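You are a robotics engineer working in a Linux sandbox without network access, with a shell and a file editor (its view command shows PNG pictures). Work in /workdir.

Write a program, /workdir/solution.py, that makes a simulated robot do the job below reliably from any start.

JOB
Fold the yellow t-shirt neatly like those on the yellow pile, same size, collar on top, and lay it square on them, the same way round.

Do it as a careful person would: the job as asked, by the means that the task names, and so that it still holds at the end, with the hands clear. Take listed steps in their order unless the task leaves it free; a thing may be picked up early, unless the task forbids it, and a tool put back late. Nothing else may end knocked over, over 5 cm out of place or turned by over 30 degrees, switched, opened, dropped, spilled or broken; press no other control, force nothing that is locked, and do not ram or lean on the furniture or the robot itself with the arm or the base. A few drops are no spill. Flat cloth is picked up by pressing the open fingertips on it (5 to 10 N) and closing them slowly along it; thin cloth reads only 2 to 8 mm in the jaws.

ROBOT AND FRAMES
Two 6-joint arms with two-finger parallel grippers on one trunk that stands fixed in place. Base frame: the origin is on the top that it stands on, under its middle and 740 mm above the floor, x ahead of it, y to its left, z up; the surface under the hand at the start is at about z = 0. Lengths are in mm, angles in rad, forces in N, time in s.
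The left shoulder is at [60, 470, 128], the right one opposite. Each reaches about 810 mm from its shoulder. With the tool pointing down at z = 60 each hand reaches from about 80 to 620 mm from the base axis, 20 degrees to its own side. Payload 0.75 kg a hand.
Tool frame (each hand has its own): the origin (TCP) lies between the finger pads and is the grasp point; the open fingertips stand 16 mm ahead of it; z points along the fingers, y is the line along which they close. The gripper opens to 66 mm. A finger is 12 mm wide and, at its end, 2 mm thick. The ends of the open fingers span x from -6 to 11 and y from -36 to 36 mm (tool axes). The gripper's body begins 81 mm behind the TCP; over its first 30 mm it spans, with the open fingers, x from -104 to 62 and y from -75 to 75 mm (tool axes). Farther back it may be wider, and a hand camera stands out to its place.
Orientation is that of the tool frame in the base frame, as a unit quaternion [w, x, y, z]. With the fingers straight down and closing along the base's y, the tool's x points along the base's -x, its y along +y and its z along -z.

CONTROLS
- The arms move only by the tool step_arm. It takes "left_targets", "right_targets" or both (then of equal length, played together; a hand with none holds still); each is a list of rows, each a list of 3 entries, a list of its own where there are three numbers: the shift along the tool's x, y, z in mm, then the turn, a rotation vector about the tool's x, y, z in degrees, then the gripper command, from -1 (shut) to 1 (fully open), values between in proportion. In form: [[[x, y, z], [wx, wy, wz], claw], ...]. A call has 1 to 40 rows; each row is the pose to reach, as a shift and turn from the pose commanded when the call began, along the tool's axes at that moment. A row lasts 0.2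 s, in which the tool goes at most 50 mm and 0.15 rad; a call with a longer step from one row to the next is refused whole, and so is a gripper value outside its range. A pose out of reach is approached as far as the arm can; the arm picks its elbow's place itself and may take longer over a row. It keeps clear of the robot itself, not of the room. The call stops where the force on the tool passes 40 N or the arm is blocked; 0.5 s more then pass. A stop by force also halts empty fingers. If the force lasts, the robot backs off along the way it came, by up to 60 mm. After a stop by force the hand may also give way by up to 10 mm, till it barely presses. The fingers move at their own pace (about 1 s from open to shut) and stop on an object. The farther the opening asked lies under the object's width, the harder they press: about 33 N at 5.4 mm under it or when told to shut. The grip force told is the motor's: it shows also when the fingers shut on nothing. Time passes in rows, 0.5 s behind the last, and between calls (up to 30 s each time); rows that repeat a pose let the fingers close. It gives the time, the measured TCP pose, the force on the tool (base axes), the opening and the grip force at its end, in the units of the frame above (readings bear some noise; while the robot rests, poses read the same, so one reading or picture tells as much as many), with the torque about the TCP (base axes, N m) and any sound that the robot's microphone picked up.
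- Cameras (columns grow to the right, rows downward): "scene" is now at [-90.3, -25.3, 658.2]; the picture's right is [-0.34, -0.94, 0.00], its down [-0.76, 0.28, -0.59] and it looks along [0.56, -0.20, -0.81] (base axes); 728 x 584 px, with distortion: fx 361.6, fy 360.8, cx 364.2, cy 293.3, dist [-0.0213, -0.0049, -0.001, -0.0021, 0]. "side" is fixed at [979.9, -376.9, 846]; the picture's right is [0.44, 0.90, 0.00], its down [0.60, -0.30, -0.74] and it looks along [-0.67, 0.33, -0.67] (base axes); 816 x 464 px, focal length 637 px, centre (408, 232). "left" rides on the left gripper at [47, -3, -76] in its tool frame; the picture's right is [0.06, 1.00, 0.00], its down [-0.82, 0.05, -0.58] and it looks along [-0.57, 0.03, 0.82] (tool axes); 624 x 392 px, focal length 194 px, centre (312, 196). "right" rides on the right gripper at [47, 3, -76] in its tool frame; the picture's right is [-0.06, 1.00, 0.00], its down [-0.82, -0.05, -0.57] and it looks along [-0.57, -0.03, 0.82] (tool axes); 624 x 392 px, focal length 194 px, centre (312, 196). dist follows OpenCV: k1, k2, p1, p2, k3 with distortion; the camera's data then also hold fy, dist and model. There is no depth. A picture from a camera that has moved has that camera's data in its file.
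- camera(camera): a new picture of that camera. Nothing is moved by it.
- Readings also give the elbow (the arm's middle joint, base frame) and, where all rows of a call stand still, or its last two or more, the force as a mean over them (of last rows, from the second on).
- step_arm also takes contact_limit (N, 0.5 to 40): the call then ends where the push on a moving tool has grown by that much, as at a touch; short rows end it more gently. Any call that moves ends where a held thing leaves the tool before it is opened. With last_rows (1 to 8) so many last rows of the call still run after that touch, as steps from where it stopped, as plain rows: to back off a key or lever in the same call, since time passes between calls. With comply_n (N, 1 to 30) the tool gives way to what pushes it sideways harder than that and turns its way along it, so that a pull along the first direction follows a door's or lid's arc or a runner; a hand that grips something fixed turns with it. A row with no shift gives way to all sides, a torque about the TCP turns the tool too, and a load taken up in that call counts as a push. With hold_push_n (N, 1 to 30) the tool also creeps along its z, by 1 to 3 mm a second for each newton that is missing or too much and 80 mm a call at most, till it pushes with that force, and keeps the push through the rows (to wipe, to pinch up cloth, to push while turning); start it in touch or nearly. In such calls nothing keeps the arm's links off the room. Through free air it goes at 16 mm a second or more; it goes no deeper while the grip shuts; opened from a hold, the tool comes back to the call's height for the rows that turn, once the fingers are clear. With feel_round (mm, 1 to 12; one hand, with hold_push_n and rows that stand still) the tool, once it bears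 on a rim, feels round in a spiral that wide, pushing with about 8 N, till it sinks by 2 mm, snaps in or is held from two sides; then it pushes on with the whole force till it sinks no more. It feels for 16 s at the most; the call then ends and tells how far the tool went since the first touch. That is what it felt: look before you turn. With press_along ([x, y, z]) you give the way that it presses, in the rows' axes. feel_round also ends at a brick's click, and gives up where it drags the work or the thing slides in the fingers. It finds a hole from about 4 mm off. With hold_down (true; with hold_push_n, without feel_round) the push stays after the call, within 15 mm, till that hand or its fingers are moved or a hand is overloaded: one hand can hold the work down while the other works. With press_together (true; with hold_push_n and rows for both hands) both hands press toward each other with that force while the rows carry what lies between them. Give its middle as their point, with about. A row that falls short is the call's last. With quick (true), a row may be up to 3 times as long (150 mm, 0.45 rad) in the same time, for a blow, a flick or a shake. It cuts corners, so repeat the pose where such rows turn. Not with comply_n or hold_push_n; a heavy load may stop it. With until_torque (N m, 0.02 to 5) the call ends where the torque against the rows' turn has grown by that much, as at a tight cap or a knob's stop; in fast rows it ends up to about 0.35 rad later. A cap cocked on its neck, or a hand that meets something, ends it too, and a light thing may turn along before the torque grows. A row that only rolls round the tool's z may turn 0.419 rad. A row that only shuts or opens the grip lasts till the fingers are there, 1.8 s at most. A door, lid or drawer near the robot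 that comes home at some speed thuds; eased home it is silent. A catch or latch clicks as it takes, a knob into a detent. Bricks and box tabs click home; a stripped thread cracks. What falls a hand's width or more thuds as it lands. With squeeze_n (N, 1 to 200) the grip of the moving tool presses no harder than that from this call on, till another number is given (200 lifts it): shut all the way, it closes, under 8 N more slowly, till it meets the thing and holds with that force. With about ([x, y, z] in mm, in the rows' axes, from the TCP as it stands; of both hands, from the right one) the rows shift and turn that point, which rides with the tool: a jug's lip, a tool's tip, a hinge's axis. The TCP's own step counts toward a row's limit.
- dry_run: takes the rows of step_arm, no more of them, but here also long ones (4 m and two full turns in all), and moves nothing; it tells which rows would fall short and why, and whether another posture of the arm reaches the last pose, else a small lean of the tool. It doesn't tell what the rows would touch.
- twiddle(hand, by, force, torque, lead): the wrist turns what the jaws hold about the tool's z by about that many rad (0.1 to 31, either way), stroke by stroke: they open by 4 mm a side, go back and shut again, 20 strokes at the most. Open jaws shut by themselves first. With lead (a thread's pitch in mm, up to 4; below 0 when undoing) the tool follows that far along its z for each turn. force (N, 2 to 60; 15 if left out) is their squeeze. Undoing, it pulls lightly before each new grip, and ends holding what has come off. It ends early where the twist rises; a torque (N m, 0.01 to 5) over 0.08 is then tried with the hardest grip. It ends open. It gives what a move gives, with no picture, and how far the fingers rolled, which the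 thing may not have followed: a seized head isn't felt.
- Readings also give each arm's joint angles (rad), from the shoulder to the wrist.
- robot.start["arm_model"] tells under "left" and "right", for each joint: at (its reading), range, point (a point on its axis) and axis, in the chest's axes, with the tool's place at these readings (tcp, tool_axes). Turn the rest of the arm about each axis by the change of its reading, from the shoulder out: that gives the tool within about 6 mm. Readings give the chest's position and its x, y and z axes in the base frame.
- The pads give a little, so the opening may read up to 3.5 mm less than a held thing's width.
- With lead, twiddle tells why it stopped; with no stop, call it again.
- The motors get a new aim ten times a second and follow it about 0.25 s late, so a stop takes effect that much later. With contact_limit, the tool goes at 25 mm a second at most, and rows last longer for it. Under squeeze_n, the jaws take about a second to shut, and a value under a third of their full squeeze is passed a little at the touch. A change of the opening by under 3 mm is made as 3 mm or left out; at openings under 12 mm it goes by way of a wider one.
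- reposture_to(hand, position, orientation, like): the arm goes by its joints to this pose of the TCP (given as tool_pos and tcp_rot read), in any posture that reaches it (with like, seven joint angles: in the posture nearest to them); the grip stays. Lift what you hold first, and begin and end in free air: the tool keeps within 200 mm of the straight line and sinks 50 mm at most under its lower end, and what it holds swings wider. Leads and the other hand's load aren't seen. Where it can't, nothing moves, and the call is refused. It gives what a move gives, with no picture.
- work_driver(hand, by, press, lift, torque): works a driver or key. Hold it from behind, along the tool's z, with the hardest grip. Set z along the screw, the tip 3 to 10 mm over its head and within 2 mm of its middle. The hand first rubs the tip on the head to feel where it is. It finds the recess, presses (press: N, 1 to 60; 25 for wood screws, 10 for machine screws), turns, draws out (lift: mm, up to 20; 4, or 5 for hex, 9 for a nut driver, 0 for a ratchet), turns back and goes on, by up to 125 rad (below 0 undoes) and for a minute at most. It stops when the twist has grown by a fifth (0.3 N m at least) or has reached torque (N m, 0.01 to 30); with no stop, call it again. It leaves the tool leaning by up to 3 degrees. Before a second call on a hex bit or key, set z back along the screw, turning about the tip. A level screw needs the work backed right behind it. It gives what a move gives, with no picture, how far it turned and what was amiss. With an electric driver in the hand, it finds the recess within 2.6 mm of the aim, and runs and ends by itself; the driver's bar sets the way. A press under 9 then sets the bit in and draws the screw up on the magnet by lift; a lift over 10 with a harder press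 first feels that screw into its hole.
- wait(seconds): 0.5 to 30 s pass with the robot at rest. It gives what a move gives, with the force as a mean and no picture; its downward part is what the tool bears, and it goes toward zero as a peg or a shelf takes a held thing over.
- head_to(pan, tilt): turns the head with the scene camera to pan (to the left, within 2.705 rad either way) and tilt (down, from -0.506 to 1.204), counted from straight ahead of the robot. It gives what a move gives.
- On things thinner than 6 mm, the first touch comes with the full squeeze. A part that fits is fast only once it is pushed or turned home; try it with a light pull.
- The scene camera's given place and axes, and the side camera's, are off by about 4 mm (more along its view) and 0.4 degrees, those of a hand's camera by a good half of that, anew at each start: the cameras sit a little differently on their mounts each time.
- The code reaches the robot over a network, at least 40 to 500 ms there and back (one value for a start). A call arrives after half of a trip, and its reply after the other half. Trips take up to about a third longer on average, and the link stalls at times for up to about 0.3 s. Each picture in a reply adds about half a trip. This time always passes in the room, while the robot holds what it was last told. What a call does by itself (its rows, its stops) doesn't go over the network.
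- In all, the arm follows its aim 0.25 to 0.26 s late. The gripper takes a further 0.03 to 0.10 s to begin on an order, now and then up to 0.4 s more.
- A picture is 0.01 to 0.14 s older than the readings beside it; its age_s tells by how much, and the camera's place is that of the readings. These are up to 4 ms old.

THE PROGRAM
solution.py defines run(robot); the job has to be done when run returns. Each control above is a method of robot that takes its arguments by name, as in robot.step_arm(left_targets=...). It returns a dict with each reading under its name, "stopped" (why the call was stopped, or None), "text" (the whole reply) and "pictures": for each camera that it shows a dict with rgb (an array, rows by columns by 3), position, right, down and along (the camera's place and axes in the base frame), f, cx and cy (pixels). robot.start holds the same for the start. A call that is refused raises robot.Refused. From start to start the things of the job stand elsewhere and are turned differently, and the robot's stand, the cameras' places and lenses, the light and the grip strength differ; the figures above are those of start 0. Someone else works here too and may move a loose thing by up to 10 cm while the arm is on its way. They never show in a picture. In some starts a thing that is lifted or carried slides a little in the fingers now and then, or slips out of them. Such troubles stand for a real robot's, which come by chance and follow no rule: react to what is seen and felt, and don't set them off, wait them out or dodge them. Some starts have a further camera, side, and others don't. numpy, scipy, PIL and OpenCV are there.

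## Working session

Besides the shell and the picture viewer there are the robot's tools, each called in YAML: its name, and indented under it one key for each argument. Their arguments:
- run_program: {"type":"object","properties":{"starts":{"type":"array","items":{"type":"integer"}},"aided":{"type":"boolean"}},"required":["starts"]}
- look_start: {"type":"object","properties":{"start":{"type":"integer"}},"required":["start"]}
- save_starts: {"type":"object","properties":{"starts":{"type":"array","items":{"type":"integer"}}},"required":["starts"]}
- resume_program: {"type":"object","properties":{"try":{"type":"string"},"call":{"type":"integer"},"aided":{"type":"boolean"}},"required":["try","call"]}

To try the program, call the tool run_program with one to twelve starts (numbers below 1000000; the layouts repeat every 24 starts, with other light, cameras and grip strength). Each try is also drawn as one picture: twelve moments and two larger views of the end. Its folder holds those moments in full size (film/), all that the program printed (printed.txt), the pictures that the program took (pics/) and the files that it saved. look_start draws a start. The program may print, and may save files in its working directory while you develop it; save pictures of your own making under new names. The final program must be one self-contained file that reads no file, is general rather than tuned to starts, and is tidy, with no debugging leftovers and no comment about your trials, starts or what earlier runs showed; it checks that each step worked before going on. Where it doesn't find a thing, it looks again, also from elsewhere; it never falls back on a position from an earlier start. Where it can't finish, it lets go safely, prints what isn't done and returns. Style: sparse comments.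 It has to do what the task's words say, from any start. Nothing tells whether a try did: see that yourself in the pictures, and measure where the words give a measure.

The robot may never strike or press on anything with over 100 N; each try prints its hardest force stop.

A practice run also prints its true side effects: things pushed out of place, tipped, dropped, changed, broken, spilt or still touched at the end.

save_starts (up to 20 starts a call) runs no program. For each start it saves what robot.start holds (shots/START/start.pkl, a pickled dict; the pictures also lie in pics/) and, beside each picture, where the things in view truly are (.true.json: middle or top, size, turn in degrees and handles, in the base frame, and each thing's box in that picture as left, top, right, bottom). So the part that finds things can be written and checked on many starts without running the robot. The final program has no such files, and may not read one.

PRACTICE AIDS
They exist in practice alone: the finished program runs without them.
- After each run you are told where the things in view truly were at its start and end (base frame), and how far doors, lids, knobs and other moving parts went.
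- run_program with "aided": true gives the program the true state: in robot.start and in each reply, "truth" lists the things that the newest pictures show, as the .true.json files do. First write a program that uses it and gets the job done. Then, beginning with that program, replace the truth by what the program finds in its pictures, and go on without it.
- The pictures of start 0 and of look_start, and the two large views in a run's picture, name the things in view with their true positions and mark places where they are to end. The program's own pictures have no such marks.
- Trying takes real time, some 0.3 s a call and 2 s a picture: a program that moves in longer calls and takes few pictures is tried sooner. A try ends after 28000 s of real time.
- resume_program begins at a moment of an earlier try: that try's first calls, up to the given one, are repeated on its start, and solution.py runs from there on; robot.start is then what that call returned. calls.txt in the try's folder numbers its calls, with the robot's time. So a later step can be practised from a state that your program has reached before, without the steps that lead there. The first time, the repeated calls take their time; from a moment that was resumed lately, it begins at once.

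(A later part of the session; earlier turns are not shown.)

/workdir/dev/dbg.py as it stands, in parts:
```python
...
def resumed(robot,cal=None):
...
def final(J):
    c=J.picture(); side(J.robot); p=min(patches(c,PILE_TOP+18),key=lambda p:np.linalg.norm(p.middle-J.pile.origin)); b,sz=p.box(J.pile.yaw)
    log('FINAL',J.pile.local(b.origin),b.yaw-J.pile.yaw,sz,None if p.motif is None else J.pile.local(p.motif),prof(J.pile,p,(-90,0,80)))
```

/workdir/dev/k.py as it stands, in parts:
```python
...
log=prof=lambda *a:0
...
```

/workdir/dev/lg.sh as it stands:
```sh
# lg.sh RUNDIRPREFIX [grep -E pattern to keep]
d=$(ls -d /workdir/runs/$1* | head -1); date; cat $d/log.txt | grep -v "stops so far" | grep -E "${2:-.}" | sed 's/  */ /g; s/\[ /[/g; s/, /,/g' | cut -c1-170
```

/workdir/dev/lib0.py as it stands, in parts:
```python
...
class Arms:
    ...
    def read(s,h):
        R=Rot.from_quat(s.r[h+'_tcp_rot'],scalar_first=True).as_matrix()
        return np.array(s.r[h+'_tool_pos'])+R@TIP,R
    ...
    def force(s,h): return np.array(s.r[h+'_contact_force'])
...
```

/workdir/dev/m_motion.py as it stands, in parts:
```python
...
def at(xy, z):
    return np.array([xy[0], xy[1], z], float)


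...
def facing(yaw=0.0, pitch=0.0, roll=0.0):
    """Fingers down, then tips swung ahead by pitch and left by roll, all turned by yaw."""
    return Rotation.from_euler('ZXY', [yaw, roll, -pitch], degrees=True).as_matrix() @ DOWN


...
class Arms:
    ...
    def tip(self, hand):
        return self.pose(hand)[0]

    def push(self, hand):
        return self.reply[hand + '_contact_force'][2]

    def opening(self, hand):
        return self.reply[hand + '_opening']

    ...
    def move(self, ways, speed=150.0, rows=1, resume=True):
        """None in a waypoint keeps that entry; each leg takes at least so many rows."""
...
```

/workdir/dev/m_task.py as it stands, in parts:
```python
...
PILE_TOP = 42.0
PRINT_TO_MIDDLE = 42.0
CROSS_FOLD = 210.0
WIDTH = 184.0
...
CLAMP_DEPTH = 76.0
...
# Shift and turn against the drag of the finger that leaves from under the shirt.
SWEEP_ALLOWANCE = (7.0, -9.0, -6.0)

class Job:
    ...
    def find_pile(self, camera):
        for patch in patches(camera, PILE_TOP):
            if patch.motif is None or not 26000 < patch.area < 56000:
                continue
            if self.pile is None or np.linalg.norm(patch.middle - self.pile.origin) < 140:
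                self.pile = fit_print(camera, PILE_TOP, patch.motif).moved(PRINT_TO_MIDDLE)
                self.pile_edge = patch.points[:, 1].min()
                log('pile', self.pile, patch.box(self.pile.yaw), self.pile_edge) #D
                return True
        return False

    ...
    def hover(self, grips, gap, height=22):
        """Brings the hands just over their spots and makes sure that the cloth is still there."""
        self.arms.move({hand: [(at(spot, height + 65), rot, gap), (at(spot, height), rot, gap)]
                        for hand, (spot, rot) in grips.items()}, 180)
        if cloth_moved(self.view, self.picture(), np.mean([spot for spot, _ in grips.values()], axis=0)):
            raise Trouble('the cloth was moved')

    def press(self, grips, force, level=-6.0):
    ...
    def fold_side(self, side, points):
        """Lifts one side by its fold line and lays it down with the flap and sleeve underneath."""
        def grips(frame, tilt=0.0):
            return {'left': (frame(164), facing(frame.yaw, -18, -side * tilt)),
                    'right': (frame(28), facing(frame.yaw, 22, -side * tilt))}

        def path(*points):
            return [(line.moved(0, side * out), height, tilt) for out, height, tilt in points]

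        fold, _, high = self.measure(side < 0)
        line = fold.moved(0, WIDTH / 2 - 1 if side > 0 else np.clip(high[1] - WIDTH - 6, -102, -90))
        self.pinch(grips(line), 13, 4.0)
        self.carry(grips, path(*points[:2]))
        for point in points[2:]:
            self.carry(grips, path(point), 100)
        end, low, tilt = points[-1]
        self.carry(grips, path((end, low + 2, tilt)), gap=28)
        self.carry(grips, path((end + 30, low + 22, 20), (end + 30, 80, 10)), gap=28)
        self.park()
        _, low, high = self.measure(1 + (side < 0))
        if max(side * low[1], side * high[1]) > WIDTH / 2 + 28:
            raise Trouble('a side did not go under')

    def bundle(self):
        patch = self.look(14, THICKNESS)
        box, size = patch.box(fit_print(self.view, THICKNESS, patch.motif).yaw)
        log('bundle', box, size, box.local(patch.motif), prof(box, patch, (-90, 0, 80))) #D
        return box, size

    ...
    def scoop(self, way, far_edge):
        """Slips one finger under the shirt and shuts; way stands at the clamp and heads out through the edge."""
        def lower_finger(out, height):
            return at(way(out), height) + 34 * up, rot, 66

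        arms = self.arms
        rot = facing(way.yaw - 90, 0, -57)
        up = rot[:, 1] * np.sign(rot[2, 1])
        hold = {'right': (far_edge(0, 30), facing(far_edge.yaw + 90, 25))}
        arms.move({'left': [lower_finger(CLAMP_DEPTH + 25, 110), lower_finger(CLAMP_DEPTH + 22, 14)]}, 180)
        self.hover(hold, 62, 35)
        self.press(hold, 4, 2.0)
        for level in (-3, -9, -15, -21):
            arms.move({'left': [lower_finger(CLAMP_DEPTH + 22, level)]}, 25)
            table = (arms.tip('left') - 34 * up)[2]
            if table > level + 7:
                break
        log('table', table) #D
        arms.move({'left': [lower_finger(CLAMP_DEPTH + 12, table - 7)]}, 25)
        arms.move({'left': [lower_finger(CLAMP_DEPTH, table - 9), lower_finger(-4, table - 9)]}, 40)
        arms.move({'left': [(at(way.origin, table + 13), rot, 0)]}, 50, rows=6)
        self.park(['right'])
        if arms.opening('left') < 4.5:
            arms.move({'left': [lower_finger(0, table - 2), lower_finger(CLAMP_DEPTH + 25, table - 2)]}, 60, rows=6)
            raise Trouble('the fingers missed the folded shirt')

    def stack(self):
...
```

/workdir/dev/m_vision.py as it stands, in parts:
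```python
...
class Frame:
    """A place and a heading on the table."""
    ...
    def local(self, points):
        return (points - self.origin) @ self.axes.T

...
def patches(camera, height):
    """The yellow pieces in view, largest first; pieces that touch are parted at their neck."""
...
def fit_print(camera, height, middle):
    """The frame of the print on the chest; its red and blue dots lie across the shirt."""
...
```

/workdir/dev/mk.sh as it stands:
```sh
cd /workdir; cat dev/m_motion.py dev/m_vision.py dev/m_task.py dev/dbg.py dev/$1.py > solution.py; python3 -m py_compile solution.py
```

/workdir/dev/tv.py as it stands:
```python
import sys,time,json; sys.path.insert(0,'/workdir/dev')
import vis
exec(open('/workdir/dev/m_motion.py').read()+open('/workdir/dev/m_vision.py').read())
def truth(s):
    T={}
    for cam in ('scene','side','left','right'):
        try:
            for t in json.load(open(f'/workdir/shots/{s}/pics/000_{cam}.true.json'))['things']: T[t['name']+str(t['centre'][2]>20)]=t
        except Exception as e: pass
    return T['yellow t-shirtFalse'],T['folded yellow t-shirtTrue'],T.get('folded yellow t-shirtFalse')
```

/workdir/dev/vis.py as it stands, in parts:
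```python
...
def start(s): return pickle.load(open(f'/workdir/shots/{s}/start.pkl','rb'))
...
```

```bash
cd /workdir && bash dev/lg.sh 034_start9 | tail -75; cat runs/034_start9/calls.txt | tail -80 | cut -c1-100 | head -60; cat dev/k.py
```

```text
fold_side t109.3 w666 | l [220 141 164] e[2 1 -2] F[8 -14 0] op 6.2 11 | r [177 12 164] e[3 -1 0] F[2 4 -8] op 6.1 16 
 T [[284,135,2],[229,157,103],[242,103,37],[310,54,1],[217,201,88]] 181.0
fold_side t110.5 w678 | l [235 137 136] e[0 2 1] F[-10 6 -3] op 6.2 11 | r [191 8 136] e[1 0 7] F[1 3 5] op 6.1 16 
 T [[283,134,2],[240,152,77],[251,99,13],[310,54,1],[232,194,62]] 157.0
fold_side t111.8 w691 | l [273 124 100] e[-1 1 0] F[-12 6 -2] op 6.2 11 | r [229 -5 100] e[1 0 7] F[1 3 3] op 6.1 16 
 T [[283,134,3],[260,145,44],[254,98,9],[310,54,1],[243,188,36]] 121.0
fold_side t113.4 w705 | l [323 107 56] e[0 1 0] F[-14 10 -2] op 6.2 11 | r [280 -22 56] e[2 1 6] F[-10 -10 0] op 6.1 16 
 T [[283,134,2],[293,133,18],[255,98,9],[310,54,1],[274,180,23]] 76.0
fold_side t115.0 w719 | l [375 90 18] e[1 -1 0] F[-19 13 0] op 6.2 11 | r [332 -39 18] e[2 0 5] F[-13 -10 3] op 6.2 16 
 T [[284,134,2],[330,120,2],[258,97,9],[309,54,1],[322,164,2]] 38.0
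fold_side t116.4 w729 | l [375 90 20] e[3 0 1] F[-18 13 0] op 28.2 0 | r [332 -39 20] e[4 0 3] F[2 1 2] op 28.2 0 
fold_side t117.9 w740 | l [403 80 80] e[-1 2 -3] F[17 -13 -1] op 28.2 0 | r [360 -49 80] e[0 1 1] F[9 10 -2] op 28.2 0 
park t122.5 w747 | l [290 300 290] e[-1 1 -1] F[10 -8 8] op 34.2 0 | r [290 -300 290] e[0 -2 1] F[2 2 -8] op 37.2 0 
pile <[338. 574.1] 2.1> (<[325. 558.] 0.1>,array([206.3,195.9])) 454.0
fold <[253.1 -44. ] 71.8> [80.7 0. ] ([(15,-102,92),(80,-100,94),(170,-99,95)],'u',[(-70,0,218),(0,-1,214),(70,-2,219)])
pile <[338.1 574.2] 2.1> (<[325. 558.] 0.1>,array([206.3,195.9])) 454.0
bundle <[287.5 58.2] 72.4> [217.2 193.7] [-27.3 1.7] ([(-90,-98,95),(0,-96,99),(80,-96,96)],'u',[(-70,-109,107),(0,-108,104),(70,-109,112)])
hover t128.4 w757 | r [288 58 35] e[-2 2 7] F[2 3 5] op 62.6 0 
press t130.3 w767 | r [288 58 -1] e[-2 1 12] F[2 6 12] op 59.6 0 
slide t133.8 w798 | r [315 -20 -1] e[-2 5 12] F[8 19 4] op 62.3 0 
 T [[372,30,1],[386,-15,3],[328,32,8],[321,-36,1],[416,15,2]] 34.0
park t136.9 w807 | r [290 -300 290] e[-1 -5 1] F[10 8 7] op 36.3 0 
 T [[372,27,1],[385,-19,3],[328,29,10],[321,-37,1],[418,11,2]] 33.0
pile <[338.1 574.2] 2.1> (<[325.1 558. ] 0.1>,array([206.3,196. ])) 454.0
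bundle <[311.7 -19. ] 18.8> [211.5 192.1] [-28. 0.8] ([(-90,-90,98),(0,-97,97),(80,-98,92)],'u',[(-70,-110,105),(0,-106,101),(70,-104,109)])
print_from_above t141.3 w816 | l [326 574 193] e[-3 0 -1] F[11 5 4] op 66.0 0 
above [-29.6 5.1] 0.3167354881171809
park t144.2 w820 | l [290 300 290] e[0 1 3] F[-7 6 -9] op 35.6 0 
pile <[338. 574.2] 2.1> (<[325.3 558.1] 1.6>,array([207. ,196.1])) 454.0
bundle <[311.6 -18.9] 17.9> [211.7 192.3] [-27.9 0.1] ([(-90,-91,96),(0,-97,97),(80,-97,93)],'u',[(-70,-108,106),(0,-106,101),(70,-105,107)])
scoop t148.4 w827 | l [317 87 43] e[0 1 2] F[3 0 4] op 65.6 0 
hover t152.7 w830 | r [332 -82 35] e[-4 0 7] F[3 1 6] op 62.3 0 
press t154.6 w840 | r [332 -82 2] e[-2 4 10] F[1 0 13] op 62.2 0 
scoop t156.1 w854 | l [317 87 26] e[-1 1 4] F[-1 1 12] op 64.8 0 
scoop t157.2 w862 | l [317 87 20] e[0 1 10] F[-4 12 20] op 64.0 0 
table 0.7822839367463281
scoop t158.4 w872 | l [316 77 22] e[5 3 7] F[-10 23 18] op 64.7 0 
scoop t160.0 w886 | l [304 -14 20] e[20 81 10] F[2 -3 0] op 65.4 0 stopped in row 5 (left hand): the force on the tool passed its limit at 40 N (the readings are from aft
WHY stopped in row 5 (left hand): the force on the tool passed its limit at 40 N (the readings are from after the stop); the commanded pose is now the measured one
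TROUBLE a move ended early (stopped in row 5 (left hand): the force on the tool passed its limit at 40 N (the readings are from after the stop); the commanded pose is now
park t166.0 w900 | l [290 300 290] e[-3 1 3] F[-7 6 -10] op 35.3 0 | r [290 -300 290] e[-3 1 3] F[-10 -5 -11] op 36.3 0 
print_from_above t169.6 w905 | l [326 574 193] e[0 5 -2] F[11 6 4] op 66.0 0 
above [-29.5 5.6] 0.3561067869323695
park t172.5 w909 | l [290 300 290] e[0 7 -1] F[-8 6 -9] op 35.9 0 
pile <[338. 574.2] 2.2> (<[325.1 557.9] 0.2>,array([206.3,196. ])) 454.0
bundle <[312.1 -18.6] 18.1> [211.7 191.4] [-27.6 0.4] ([(-90,-92,96),(0,-97,98),(80,-96,92)],'u',[(-70,-108,105),(0,-106,102),(70,-105,107)])
scoop t176.7 w915 | l [317 87 43] e[2 0 4] F[2 1 5] op 65.7 0 
hover t180.9 w919 | r [333 -81 35] e[-1 -5 5] F[2 2 5] op 60.6 0 
press t182.8 w929 | r [333 -81 2] e[0 1 10] F[2 -1 14] op 60.5 0 
 T [[373,28,2],[387,-15,3],[328,30,9],[321,-35,1],[420,14,2]] 35.0
scoop t184.3 w943 | l [317 87 26] e[0 1 5] F[2 2 8] op 65.4 0 
scoop t185.4 w953 | l [317 87 20] e[0 1 10] F[-3 9 18] op 64.3 0 
table 1.093331825891049
scoop t186.7 w964 | l [316 77 23] e[4 3 7] F[-9 14 10] op 65.2 0 
scoop t188.6 w982 | l [305 -14 21] e[16 65 9] F[0 -1 0] op 65.0 0 stopped in row 7 (left hand): the force on the tool passed its limit at 40 N (the readings are from afte
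WHY stopped in row 7 (left hand): the force on the tool passed its limit at 40 N (the readings are from after the stop); the commanded pose is now the measured one
TROUBLE a move ended early (stopped in row 7 (left hand): the force on the tool passed its limit at 40 N (the readings are from after the stop); the commanded pose is now
park t194.1 w1002 | l [290 300 290] e[-2 0 3] F[-6 6 -9] op 35.7 0 | r [290 -300 290] e[-1 1 3] F[-9 -6 -10] op 37.6 0 
print_from_above t197.7 w1007 | l [326 574 193] e[-1 0 -3] F[12 6 3] op 65.7 0 
above [-29.9 5.3] 0.30014861295613215
park t200.8 w1012 | l [290 300 290] e[-2 1 1] F[-7 5 -10] op 35.6 0 
pile <[338.1 574. ] 1.9> (<[325.1 558. ] -0.1>,array([206.2,196. ])) 454.0
bundle <[312.7 -16.2] 19.2> [212.6 192.4] [-27.7 0.4] ([(-90,-91,97),(0,-97,97),(80,-98,93)],'u',[(-70,-110,108),(0,-107,102),(70,-106,106)])
scoop t204.7 w1020 | l [316 90 43] e[-1 -1 5] F[3 1 4] op 65.8 0 
hover t209.0 w1024 | r [334 -79 35] e[1 0 5] F[2 2 5] op 61.8 0 
press t210.9 w1032 | r [334 -79 2] e[0 2 10] F[1 -1 12] op 61.7 0 
scoop t212.4 w1047 | l [316 90 26] e[-1 0 5] F[0 -1 8] op 65.5 0 
scoop t213.5 w1058 | l [316 90 20] e[-1 0 10] F[-2 7 16] op 64.6 0 
table 1.2257725449886756
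scoop t214.8 w1069 | l [315 80 23] e[4 2 7] F[-8 15 11] op 65.4 0 
scoop t216.3 w1082 | l [305 -12 21] e[16 77 9] F[5 -7 -1] op 65.2 0 stopped in row 5 (left hand): the force on the tool passed its limit at 40 N (the readings are from af
WHY stopped in row 5 (left hand): the force on the tool passed its limit at 40 N (the readings are from after the stop); the commanded pose is now the measured one
TROUBLE a move ended early (stopped in row 5 (left hand): the force on the tool passed its limit at 40 N (the readings are from after the stop); the commanded pose is now
park t221.8 w1098 | l [290 300 290] e[-3 2 1] F[-8 7 -10] op 35.8 0 | r [290 -300 290] e[-1 0 3] F[-10 -6 -11] op 37.3 0 
FINAL [-26. -31.1] -1.0 [200.3 190.8] [-53.8 -16. ] ([(-90,-121,59),(0,-130,66),(80,-82,45)],'u',[(-70,-128,81),(0,-124,76),(70,-62,62)])
43 79.0 s step_arm
44 80.5 s step_arm
45 82.1 s step_arm
46 83.5 s step_arm
47 84.9 s step_arm
48 89.8 s step_arm
49 89.9 s camera
50 90.2 s camera
51 90.9 s camera
52 94.7 s step_arm
53 94.9 s camera
54 97.0 s step_arm
55 98.5 s step_arm
56 105.1 s step_arm
57 106.4 s step_arm
58 109.3 s step_arm
59 110.5 s step_arm
60 111.8 s step_arm
61 113.4 s step_arm
62 115.0 s step_arm
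63 116.4 s step_arm
64 117.9 s step_arm
65 122.5 s step_arm
66 122.7 s camera
67 123.0 s camera
68 123.7 s camera
69 128.4 s step_arm
70 128.5 s camera
71 130.3 s step_arm
72 133.8 s step_arm
73 136.9 s step_arm
74 137.1 s camera
75 137.4 s camera
76 141.3 s step_arm
77 141.5 s camera
78 144.2 s step_arm
79 144.4 s camera
80 144.7 s camera
81 148.4 s step_arm
82 152.7 s step_arm
83 152.9 s camera
84 154.6 s step_arm
85 156.1 s step_arm
86 157.2 s step_arm
87 158.4 s step_arm
88 160.0 s step_arm
89 166.0 s step_arm
90 166.2 s camera
91 169.6 s step_arm
92 169.7 s camera
93 172.5 s step_arm
94 172.7 s camera
95 173.0 s camera
96 176.7 s step_arm
97 180.9 s step_arm
98 181.1 s camera
99 182.8 s step_arm
100 184.3 s step_arm
101 185.4 s step_arm
102 186.7 s step_arm
exec(open('fake.py').read())
import tv
log=prof=lambda *a:0
cloth_moved=lambda *a:False
find_fingertip=lambda *a:None
class P: middle=np.zeros(2)
PILES=[(350,330,3),(249,242,14),(215,247,23),(213,255,-8),(283,255,-9),(222,267,26),(248,255,-19),(244,300,-11),(331,404,26),(344,579,2),(374,592,4),(326,432,8)]
for n in map(int,sys.argv[2:] or range(12)):
    print('start',n)
    R=Fake(n); J=Job(R); J.park(); x,y,a=PILES[n]; J.pile=Frame((x,y),a); J.pile_edge=min(J.pile(u,-98)[1] for u in (-105,95))
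    c=np.array(tv.truth(n)[0]['own_corners'])[:,:2]; sh=Frame((c[0]+c[1])/2,heading(c[0]-c[1])-90)
    fit_shirt=lambda *a:(sh,1); J.look=lambda *h:P; J.view=J.picture(); P.cells=yellow_map(J.view,3); locate_hand=lambda *a:None; J.calibrate()
    bench=Frame((295,np.clip(J.pile_edge-285,-200,-70)),70).moved(9,5)
    J.measure=lambda a:(bench,[0,-90],[220,90]); J.fold_hem(); J.fold_side(1,FIRST_SIDE)
    bench=bench.moved(0,52); J.fold_side(-1,SECOND_SIDE)
    L=[bench.moved(105,0)]+[Frame((310,np.clip(J.pile_edge-270,-190,-20)),15)]*9
    J.bundle=lambda *y:(L.pop(0),np.array([215,180])); J.slide(); J.find_pile=lambda c:0; patches=lambda *a:[type('Q',(),dict(motif=J.pile.origin))]; fit_print=lambda *a:J.pile; J.stack()
    R.report(int(sys.argv[1]))
```

```bash
cd /workdir && bash dev/lg.sh 034_start2 | tail -48
```

```text
fold <[240.7 -141.9] 69.8> [88. 0.] ([(15,-112,82),(80,-109,86),(170,-105,84)],'u',[(-70,0,223),(0,-2,220),(70,3,221)])
pile <[213.4 242.1] 23.8> (<[204.9 232.9] 23.3>,array([203.4,174.7])) 122.0
bundle <[287.5 -41.3] 69.6> [220.9 192.1] [-22.8 9.8] ([(-90,-100,93),(0,-94,97),(80,-93,95)],'u',[(-70,-108,106),(0,-112,110),(70,-108,116)])
hover t127.4 w711 | r [288 -41 35] e[-1 -3 3] F[2 4 6] op 62.5 0 
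press t129.8 w725 | r [288 -41 -1] e[0 -1 4] F[2 4 8] op 62.5 0 
 T [[296,33,2],[340,17,6],[272,-4,19],[325,-45,1],[313,72,2]] 37.0
press t131.2 w738 | r [288 -41 -11] e[1 1 11] F[2 2 15] op 62.5 0 
slide t135.2 w771 | r [315 -148 -11] e[5 5 13] F[4 7 6] op 61.4 0 
 T [[385,-107,2],[399,-151,6],[342,-112,20],[341,-178,1],[425,-96,2]] 34.0
park t138.1 w783 | r [290 -300 290] e[-1 0 3] F[0 1 -9] op 35.5 0 
 T [[383,-112,2],[397,-156,6],[341,-115,22],[338,-182,1],[425,-102,2]] 32.0
pile <[213.4 242.1] 23.8> (<[204.9 233.1] 22.3>,array([203.6,175.2])) 120.0
bundle <[321.3 -149.3] 17.4> [213.7 189.6] [-23.6 9.2] ([(-90,-97,94),(0,-95,96),(80,-92,92)],'u',[(-70,-105,104),(0,-110,105),(70,-105,110)])
print_from_above t141.1 w789 | l [203 237 193] e[-1 3 4] F[3 -3 6] op 65.9 0 
above [-35.6 2.6] -0.199994438747364
park t143.7 w792 | l [290 300 290] e[0 1 2] F[-9 6 -11] op 35.5 0 
pile <[213.4 242.1] 23.8> (<[204.8 233.1] 22.3>,array([203.4,175. ])) 120.0
bundle <[321.4 -149.5] 16.8> [214. 189.2] [-23.8 9.2] ([(-90,-97,92),(0,-94,96),(80,-91,93)],'u',[(-70,-104,104),(0,-110,106),(70,-106,109)])
scoop t148.3 w799 | l [334 -44 43] e[0 1 4] F[3 -2 4] op 65.9 0 
hover t152.6 w803 | r [340 -211 35] e[1 -1 6] F[4 0 7] op 60.3 0 
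press t154.5 w811 | r [340 -211 2] e[2 0 6] F[3 1 12] op 60.3 0 
scoop t156.0 w826 | l [334 -44 26] e[0 0 4] F[3 -2 5] op 65.9 0 
scoop t157.1 w835 | l [334 -44 20] e[0 0 9] F[2 2 9] op 65.9 0 
table -0.24972153892440474
scoop t158.4 w846 | l [332 -54 21] e[4 0 7] F[-8 15 8] op 65.9 0 
scoop t161.6 w874 | l [312 -144 19] e[9 2 10] F[-8 18 7] op 65.9 0 
 T [[380,-134,3],[396,-157,9],[338,-125,33],[339,-182,1],[420,-104,2]] 46.0
scoop t163.9 w910 | l [317 -122 13] e[0 -2 2] F[7 -15 -6] op 10.4 32 
 T [[376,-123,2],[396,-155,7],[340,-115,31],[339,-179,1],[414,-99,2]] 56.0
park t169.3 w979 | r [290 -300 290] e[-1 1 2] F[-8 -8 -12] op 35.5 0 
clamp [4.9 27.3]
lay t173.2 w1023 | l [340 -194 213] e[-2 0 -6] F[4 -5 -5] op 9.6 30 
 T [[357,-163,159],[386,-161,148],[356,-168,209],[341,-206,142],[390,-122,150]] 242.0
pile <[213.4 242. ] 23.8> (<[204.6 233.4] 23.3>,array([203.6,174.7])) 120.0
lay t177.7 w1079 | l [264 127 213] e[0 -1 0] F[12 -14 4] op 9.2 28 
 T [[296,172,188],[334,155,160],[295,134,222],[259,143,146],[356,180,193]] 275.0
lay t183.1 w1150 | l [220 264 58] e[0 -1 3] F[2 -2 5] op 8.9 27 
 T [[264,287,43],[308,238,47],[251,278,70],[236,212,43],[325,287,40]] 94.0
lay t185.1 w1188 | l [220 264 75] e[-1 -1 1] F[7 -1 -10] op 43.7 0 
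 T [[264,287,43],[308,237,47],[253,273,76],[236,212,43],[326,287,40]] 94.0
lay t187.6 w1211 | l [157 264 75] e[1 -1 3] F[-4 1 4] op 43.7 0 
 T [[237,285,44],[290,249,47],[224,276,72],[224,213,43],[302,305,43]] 93.0
lay t190.7 w1232 | l [213 364 75] e[1 -2 1] F[-8 -4 3] op 43.7 0 
print_from_above t194.5 w1239 | l [203 237 223] e[-4 4 3] F[2 1 6] op 65.9 0 
above [-22.2 7.5] 5.78120234945882
RESULT [13.4 5. ] 5.981196788206184
park t197.1 w1242 | l [290 300 290] e[-2 1 2] F[-8 5 -11] op 36.3 0 
FINAL [-12.6 -3.1] 1.0 [215.1 189.3] [-19.5 6.4] ([(-90,-99,95),(0,-97,93),(80,-89,79)],'u',[(-70,-122,97),(0,-122,95),(70,-113,89)])
```

```bash
cd /workdir/dev && ls ../runs/034_start2/pics | grep png | tail -22 | tr '\n' ' '; ls ../runs/034_start2 ../runs/034_start2/film; cat zm.py; cat two.sh
```

```text
091_left.png 093_side.png 094_scene.png 098_scene.png 107_side.png 110_side.png 111_scene.png 112_scene.png 114_side.png 115_scene.png 117_side.png 118_scene.png 120_side.png 121_scene.png 123_side.png 124_scene.png 126_side.png 127_scene.png 129_left.png 131_side.png 132_scene.png 133_side.png ../runs/034_start2:
calls.txt
film
film.png
hover.txt
log.txt
pics
printed.txt
solution.py
view01.pkl
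view02.pkl
view03.pkl
view04.pkl
view05.pkl
view06.pkl
view07.pkl
view08.pkl
view09.pkl
view10.pkl
view11.pkl
view12.pkl
view13.pkl
view14.pkl
view15.pkl
view16.pkl
view17.pkl
view18.pkl

../runs/034_start2/film:
00_0s.png
01_22s.png
02_37s.png
03_63s.png
04_75s.png
05_92s.png
06_118s.png
07_135s.png
08_153s.png
09_174s.png
10_186s.png
11_198s.png
# usage: zm.py run cols names: N:x,y,z,r  crop around a base point ; tN:x,y,z,r top view
import sys,glob
from vis import *
d=sorted(glob.glob(f'/workdir/runs/{sys.argv[1]}*'))[0]+'/pics/'
ims=[]; cols=int(sys.argv[2]); W=min(640,1900//cols)
for a in sys.argv[3:]:
    n,*q=a.split(':')
    if q: x,y,z,r=map(float,q[0].split(','))
    c=load(glob.glob(d+f"{int(n.lstrip('t')):03d}_*.png")[0])
    if n[0]=='t': im=top(c,z,xr=(x-r,x+r),yr=(y-r,y+r),s=2*r/W)
    else:
        p=project(c,[x,y,z]); k=c['f']*r/(np.array([x,y,z])-c['position']).dot(c['along']); s=W/2/k
        im=cv2.warpAffine(c['rgb'],np.array([[s,0,W/2-s*p[0]],[0,s,W*.4-s*p[1]]]),(W,int(W*.8)),flags=cv2.INTER_CUBIC)
    cv2.putText(im,n,(5,im.shape[0]-8),0,.7,(255,0,255),2); ims.append(im)
sheet(ims,cols,'/workdir/tmp/a.png')
# two.sh RUN cols x,y,z,r : scene crops then side crops
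cd /workdir/dev; f(){ ls ../runs/$1*/pics/*_$2.png | xargs -n1 basename | cut -c1-3 | awk -v a=${4:-1} '$1+0>=a' | sed "s/$/:$3/"; }
python3 zm.py $1 $2 $(f $1 scene $3 $4) $(f $1 side $3 $4)
```

```bash
cd /workdir/dev && P=215,247,70,170; python3 zm.py 034_start2 3 117:$P 120:$P 123:$P 126:$P 133:$P 132:$P 121:$P 124:$P t129:215,247,72,170
```

```text
(no output)
```

View /workdir/tmp/a.png

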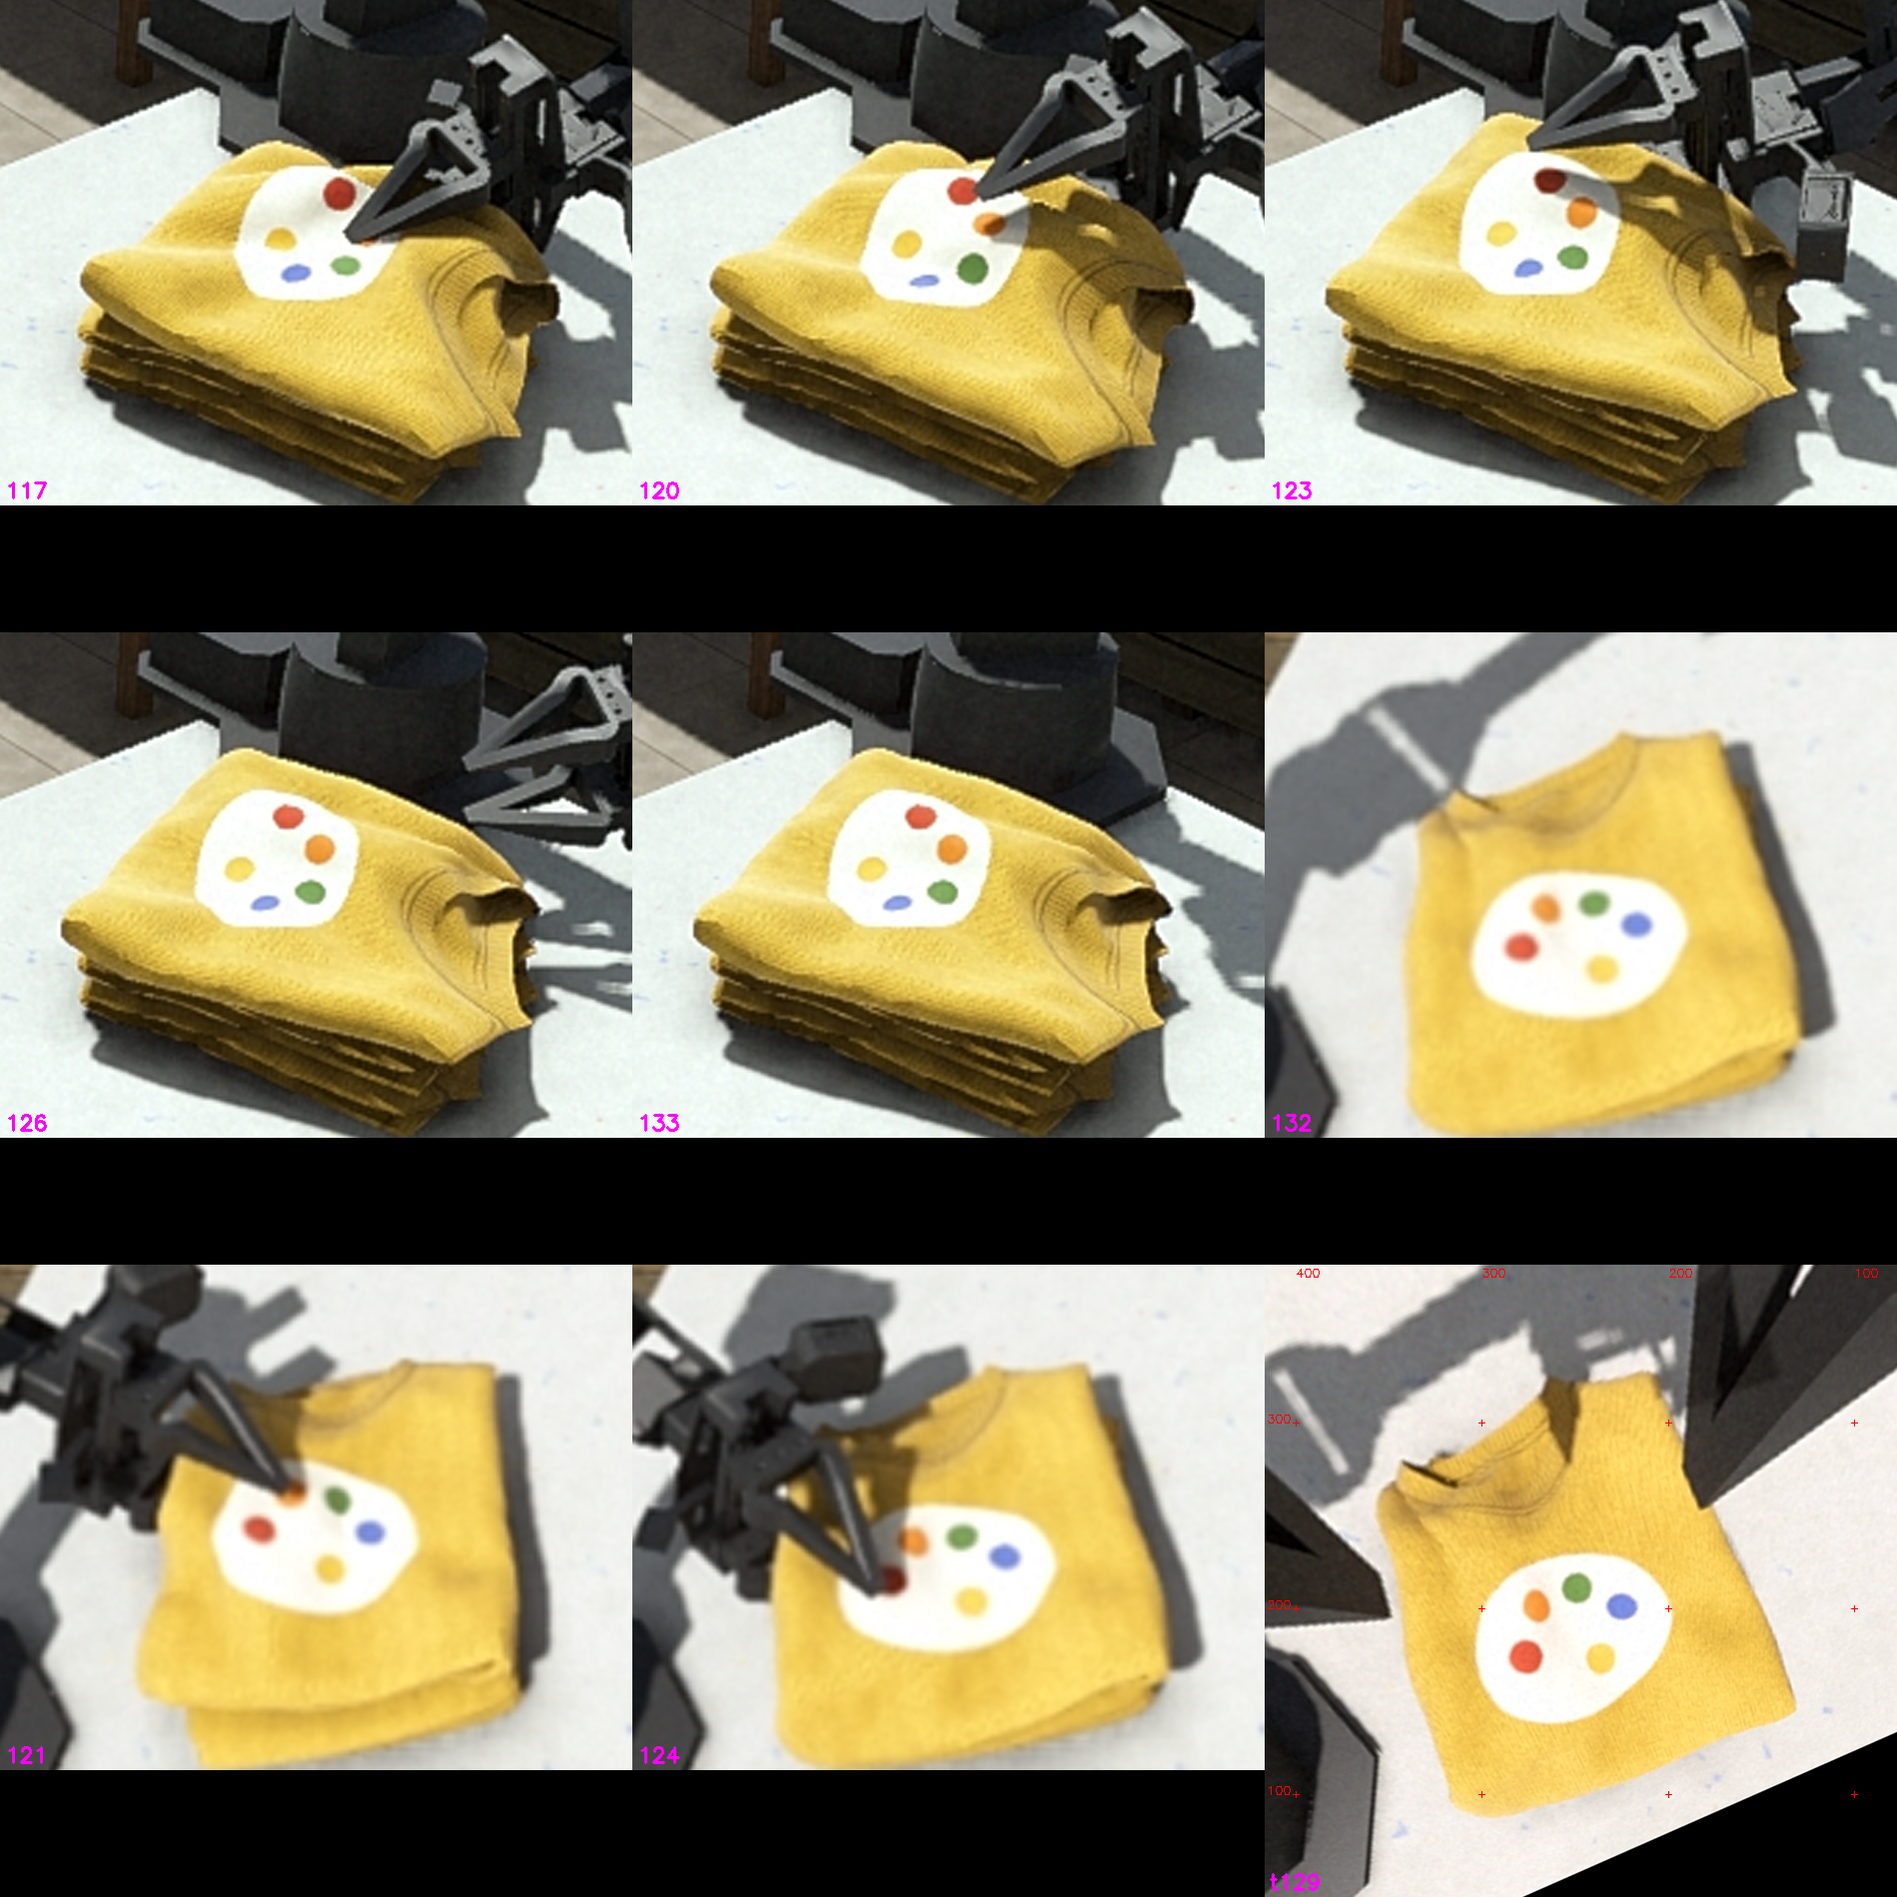

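```bash
cd /workdir/dev && P=321,-149,20,170; python3 zm.py 034_start2 3 93:$P 94:$P 98:$P 107:$P 110:340,-190,160,200 111:340,-190,160,200 114:264,127,160,200 115:264,127,160,200 118:215,247,70,170
```

```text
(no output)
```

View /workdir/tmp/a.png

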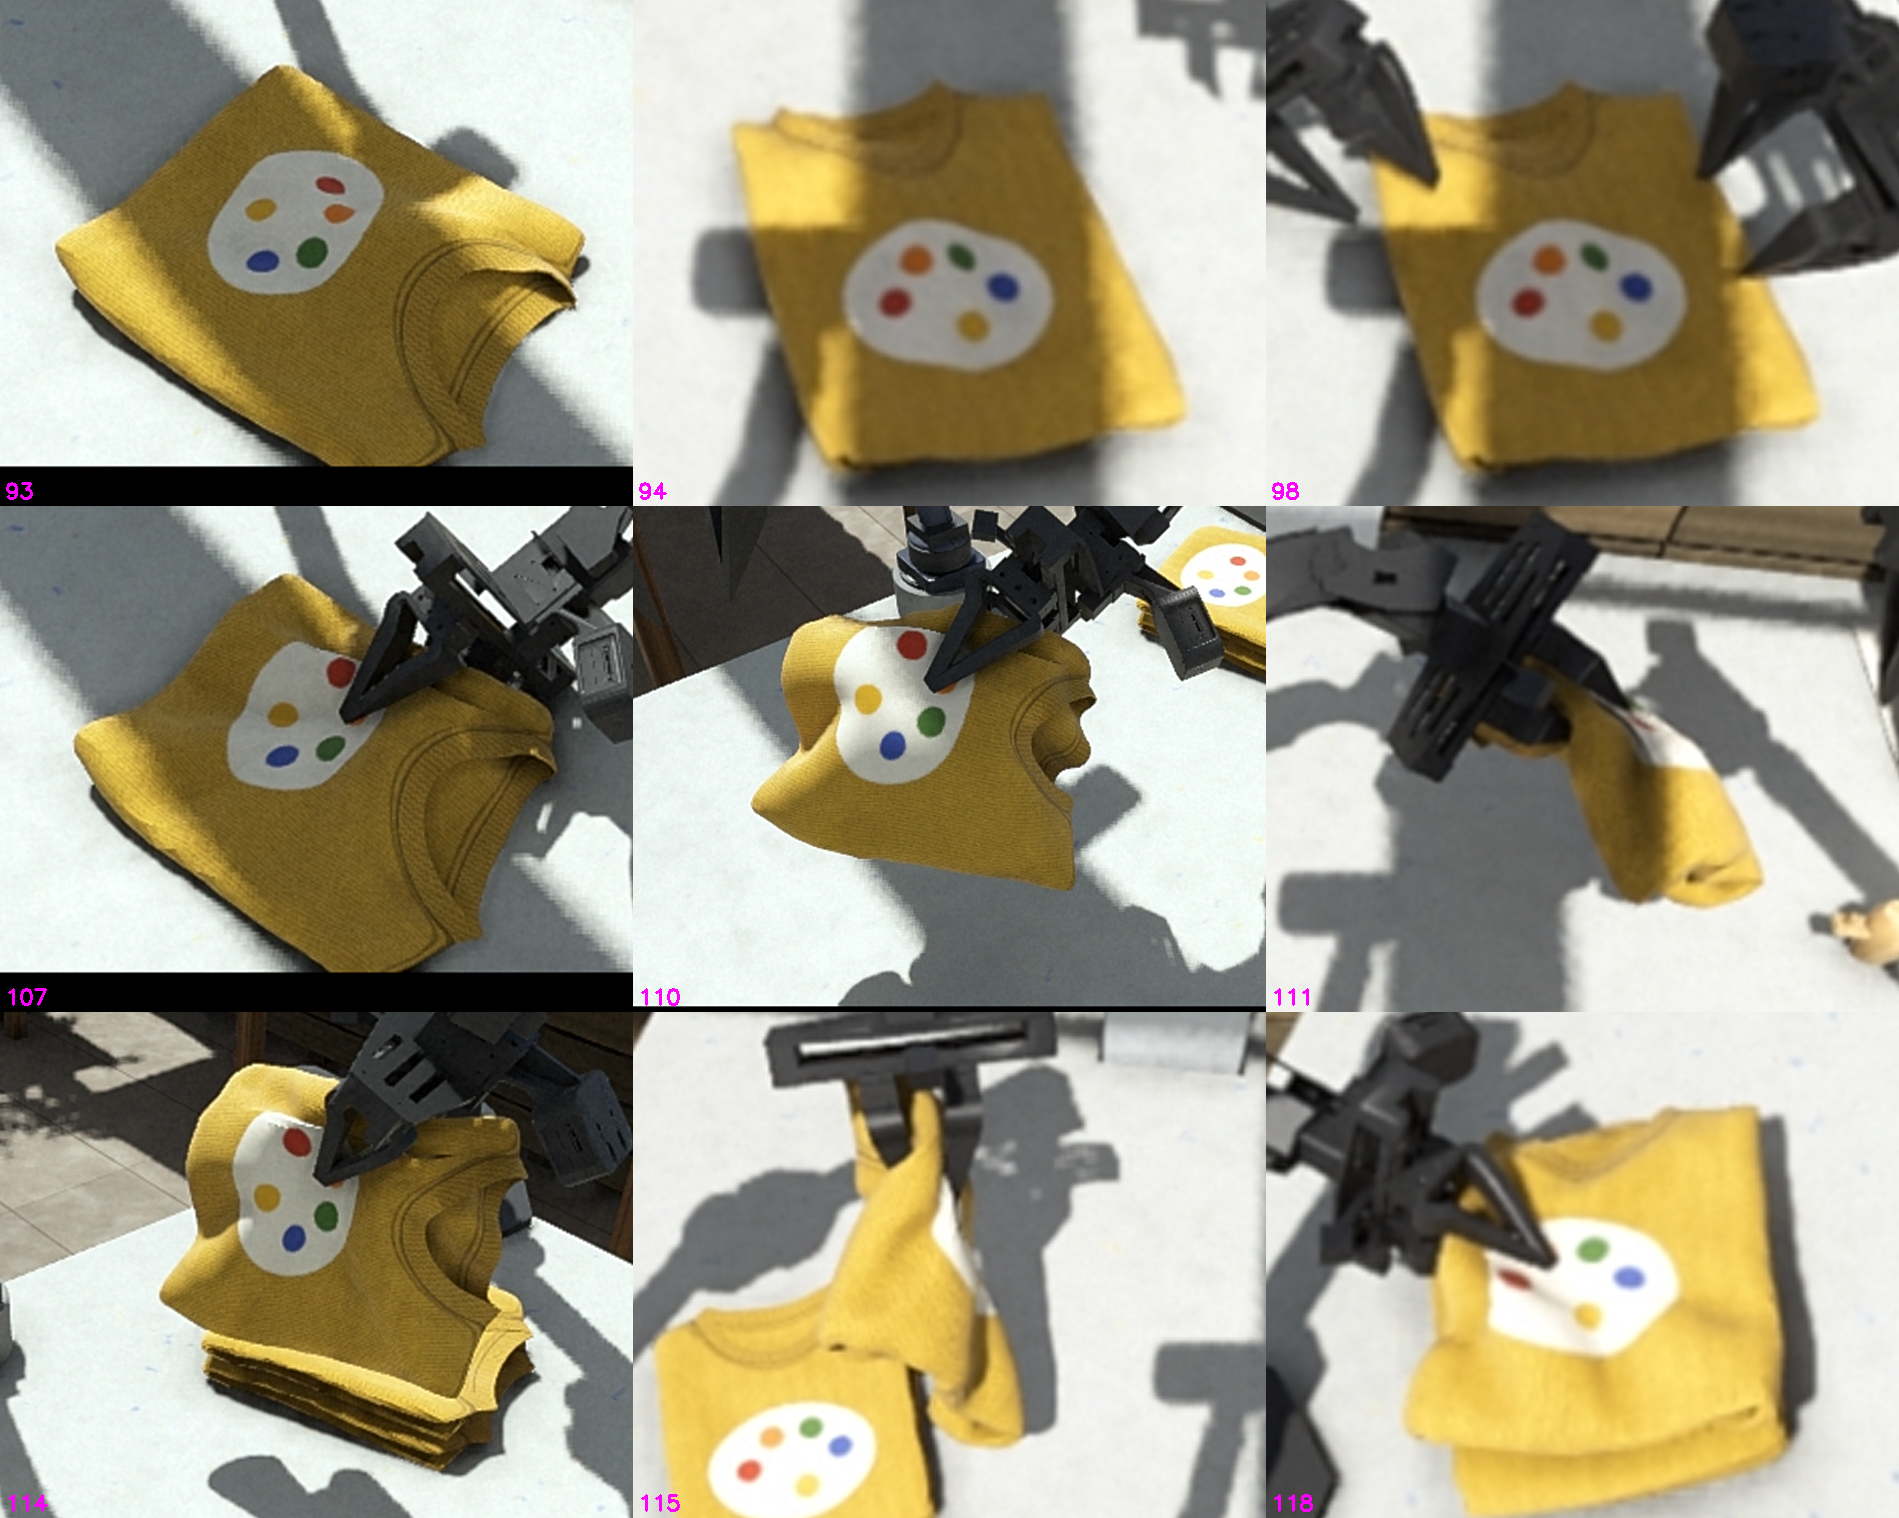

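```bash
cd /workdir/dev && cat tv.py; cat fake.py | head -70
```

```text
import sys,time,json; sys.path.insert(0,'/workdir/dev')
import vis
exec(open('/workdir/dev/m_motion.py').read()+open('/workdir/dev/m_vision.py').read())
def truth(s):
    T={}
    for cam in ('scene','side','left','right'):
        try:
            for t in json.load(open(f'/workdir/shots/{s}/pics/000_{cam}.true.json'))['things']: T[t['name']+str(t['centre'][2]>20)]=t
        except Exception as e: pass
    return T['yellow t-shirtFalse'],T['folded yellow t-shirtTrue'],T.get('folded yellow t-shirtFalse')
import sys; sys.path.insert(0,'/workdir/dev')
import vis
exec(''.join(open(f'/workdir/dev/m_{n}.py').read() for n in ('motion','vision','task')))
np.set_printoptions(precision=0,suppress=True,linewidth=200)
class Fake:
    class Refused(Exception): pass
    def __init__(s,n=1):
        s.start=vis.start(n); s.r=dict(s.start); s.stat={}
        s.p={h:(np.array(s.r[h+'_tool_pos']),Rotation.from_quat(np.roll(s.r[h+'_tcp_rot'],-1)).as_matrix()) for h in SIDE}
    def head_to(s,**k): return s.r
    def camera(s,camera): return s.start
    def step_arm(s,quick=False,**k):
        f=sys._getframe(3)
        while f.f_code.co_name in ('carry','press','hover','pinch','move'): f=f.f_back
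        for h in SIDE:
            p0,R0=s.p[h]; last=None
            for d,w,g in k.get(h+'_targets',[]):
                p=p0+R0@d; R=R0@Rotation.from_rotvec(w,degrees=True).as_matrix(); s.p[h]=(p,R)
                arm=wrist(h,p+16*R[:,2],R); a=arm_angles(arm); e=Rotation.from_matrix(forearm(a)[1].T@R).as_euler('ZYZ')
                q=np.degrees(np.r_[a,e]); dq=0 if last is None else np.abs(q-last).max(); last=q
                s.stat.setdefault((f.f_code.co_name,h),[]).append(np.r_[q,np.linalg.norm(arm),dq,quick])
                s.r[h+'_tool_pos']=p; s.r[h+'_tcp_rot']=np.roll(Rotation.from_matrix(R).as_quat(),1); s.r[h+'_opening']=max(7,g*33+33)
                s.r[h+'_contact_force']=[0,0,max(0,-(p+16*R[:,2])[2]+abs(R[2,1])*(g*33+33)/2)]
        return s.r
    def report(s,all=False):
        for k,v in s.stat.items():
            v=np.array(v); lo,hi=v.min(0),v.max(0)
            bad=hi[1]>79 or hi[2]>160 or max(-lo[3],hi[3],-lo[5],hi[5])>170 or hi[4]>122 or lo[4]<12 or hi[7]>25
            if all or bad: print('BAD' if bad else '   ',k,len(v),lo[:7],hi)
        s.stat={}
```

```bash
cd /workdir/dev && cat > pb.py <<'E'
exec(open('fake.py').read())
import tv
np.set_printoptions(precision=1)
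PILES=[(350,330,3),(249,242,14),(215,247,23),(213,255,-8),(283,255,-9),(222,267,26),(248,255,-19),(244,300,-11),(331,404,26),(344,579,2),(374,592,4),(326,432,8)]
print(tv.truth(2)[1])
for cam in ('scene','side'):
  for h in (42,36):
    E=[]
    for n in range(12):
        c=vis.start(n)['pictures'].get(cam)
        if c is None: continue
        T=Frame(PILES[n][:2],PILES[n][2])
        for p in patches(c,h):
            if p.motif is not None and np.linalg.norm(p.motif-T(-45))<30:
                f=fit_print(c,h,p.motif); E.append([n,*T.local(f.origin),f.yaw-T.yaw])
    E=np.array(E); print(cam,h,len(E),np.median(E,0)[1:],E.std(0)[1:])
E
python3 pb.py
```

```text
{'name': 'folded yellow t-shirt', 'centre': [215.0, 247.0, 31.0], 'size': [189.0, 229.0, 21.0], 'yaw': -67.0, 'tilt': 0, 'foot_top_z': [21.0, 42.0]}
scene 42 12 [-46.2  -2.2   0.2] [4.7 5.8 0.5]
scene 36 12 [-43.3   1.7   0.2] [4.4 5.1 0.5]
side 42 2 [-39.4  -2.    1.3] [6.2 1.8 0.2]
side 36 2 [-47.    2.9   1.3] [4.4 0.6 0.2]
```

```bash
cd /workdir/dev && cp m_task.py old_task_034.py && python3 - <<'E'
s=open('m_task.py').read()
def rep(a,b):
    global s
    assert s.count(a)==1,(s.count(a),a)
    s=s.replace(a,b)
rep("PRINT_TO_MIDDLE = 42.0","PILE_PRINT = 39.0\nPRINT_TO_MIDDLE = 44.0")
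rep("for patch in patches(camera, PILE_TOP):","for patch in patches(camera, PILE_PRINT):")
rep("fit_print(camera, PILE_TOP, patch.motif)","fit_print(camera, PILE_PRINT, patch.motif)")
rep("SWEEP_ALLOWANCE = (7.0, -9.0, -6.0)","SWEEP_ALLOWANCE = (10.0, -8.0, -10.0)")
rep("np.clip(high[1] - WIDTH - 6, -102, -90)","np.clip(high[1] - WIDTH - 4, -97, -90)")
a=s.index("        rot = facing(way.yaw - 90, 0, -57)"); b=s.index("        arms.move({'left': [(at(way.origin, table + 13), rot, 0)]}")
s=s[:a]+'''        rot = facing(way.yaw - 90, 0, -60)
        up = rot[:, 1] * np.sign(rot[2, 1])
        hold = {'right': (far_edge(0, 30), facing(far_edge.yaw + 90, 25))}
        arms.move({'left': [lower_finger(CLAMP_DEPTH + 25, 110), lower_finger(CLAMP_DEPTH + 22, 14)]}, 180)
        self.hover(hold, 62, 35)
        self.press(hold, 4, 2.0)
        rest = arms.push('left')
        for level in range(-3, -24, -4):
            table = glide(CLAMP_DEPTH + 22, level)
            if table > level + 7 or arms.push('left') > rest + 9:
                break
        log('table', table) #D

        # The fingertip has to stay on the table until it is under the edge, but jams if it bears hard.
        level = table - 4
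        for out in range(14, -20, -8):
            try:
                lift = glide(CLAMP_DEPTH + out, level) - table
                level += 2 if arms.force('left') > 24 else -np.clip(lift - 0.3, 0, 3)
            except Trouble:
                level += 3
        glide(-4, level + 2)
'''+s[b:]
rep('''            return at(way(out), height) + 34 * up, rot, 66
''','''            return at(way(out), height) + 34 * up, rot, 66

        def glide(out, height):
            arms.move({'left': [lower_finger(out, height)]}, 35)
            return (arms.tip('left') - 34 * up)[2]
''')
open('m_task.py','w').write(s)
s=open('m_motion.py').read()
rep('''    def opening(self, hand):''','''    def force(self, hand):
        return np.linalg.norm(self.reply[hand + '_contact_force'])

    def opening(self, hand):''')
open('m_motion.py','w').write(s)
E
cat > g1.py <<'E'
def run(robot):
    J=resumed(robot,([-1.4,0.6,-0.5,3.6,-0.4,-4.8],[0.5,0,0,-2.5,0.1,0.7],[-0.6,-5.8])); CAMS.update(park=['side'],lay=['side','scene'])
    J.bundle(); J.stack(); final(J)
E
python3 k.py 0 && bash mk.sh g1
```

```text
start 0
start 1
start 2
start 3
start 4
start 5
start 6
start 7
start 8
start 9
start 10
start 11
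```

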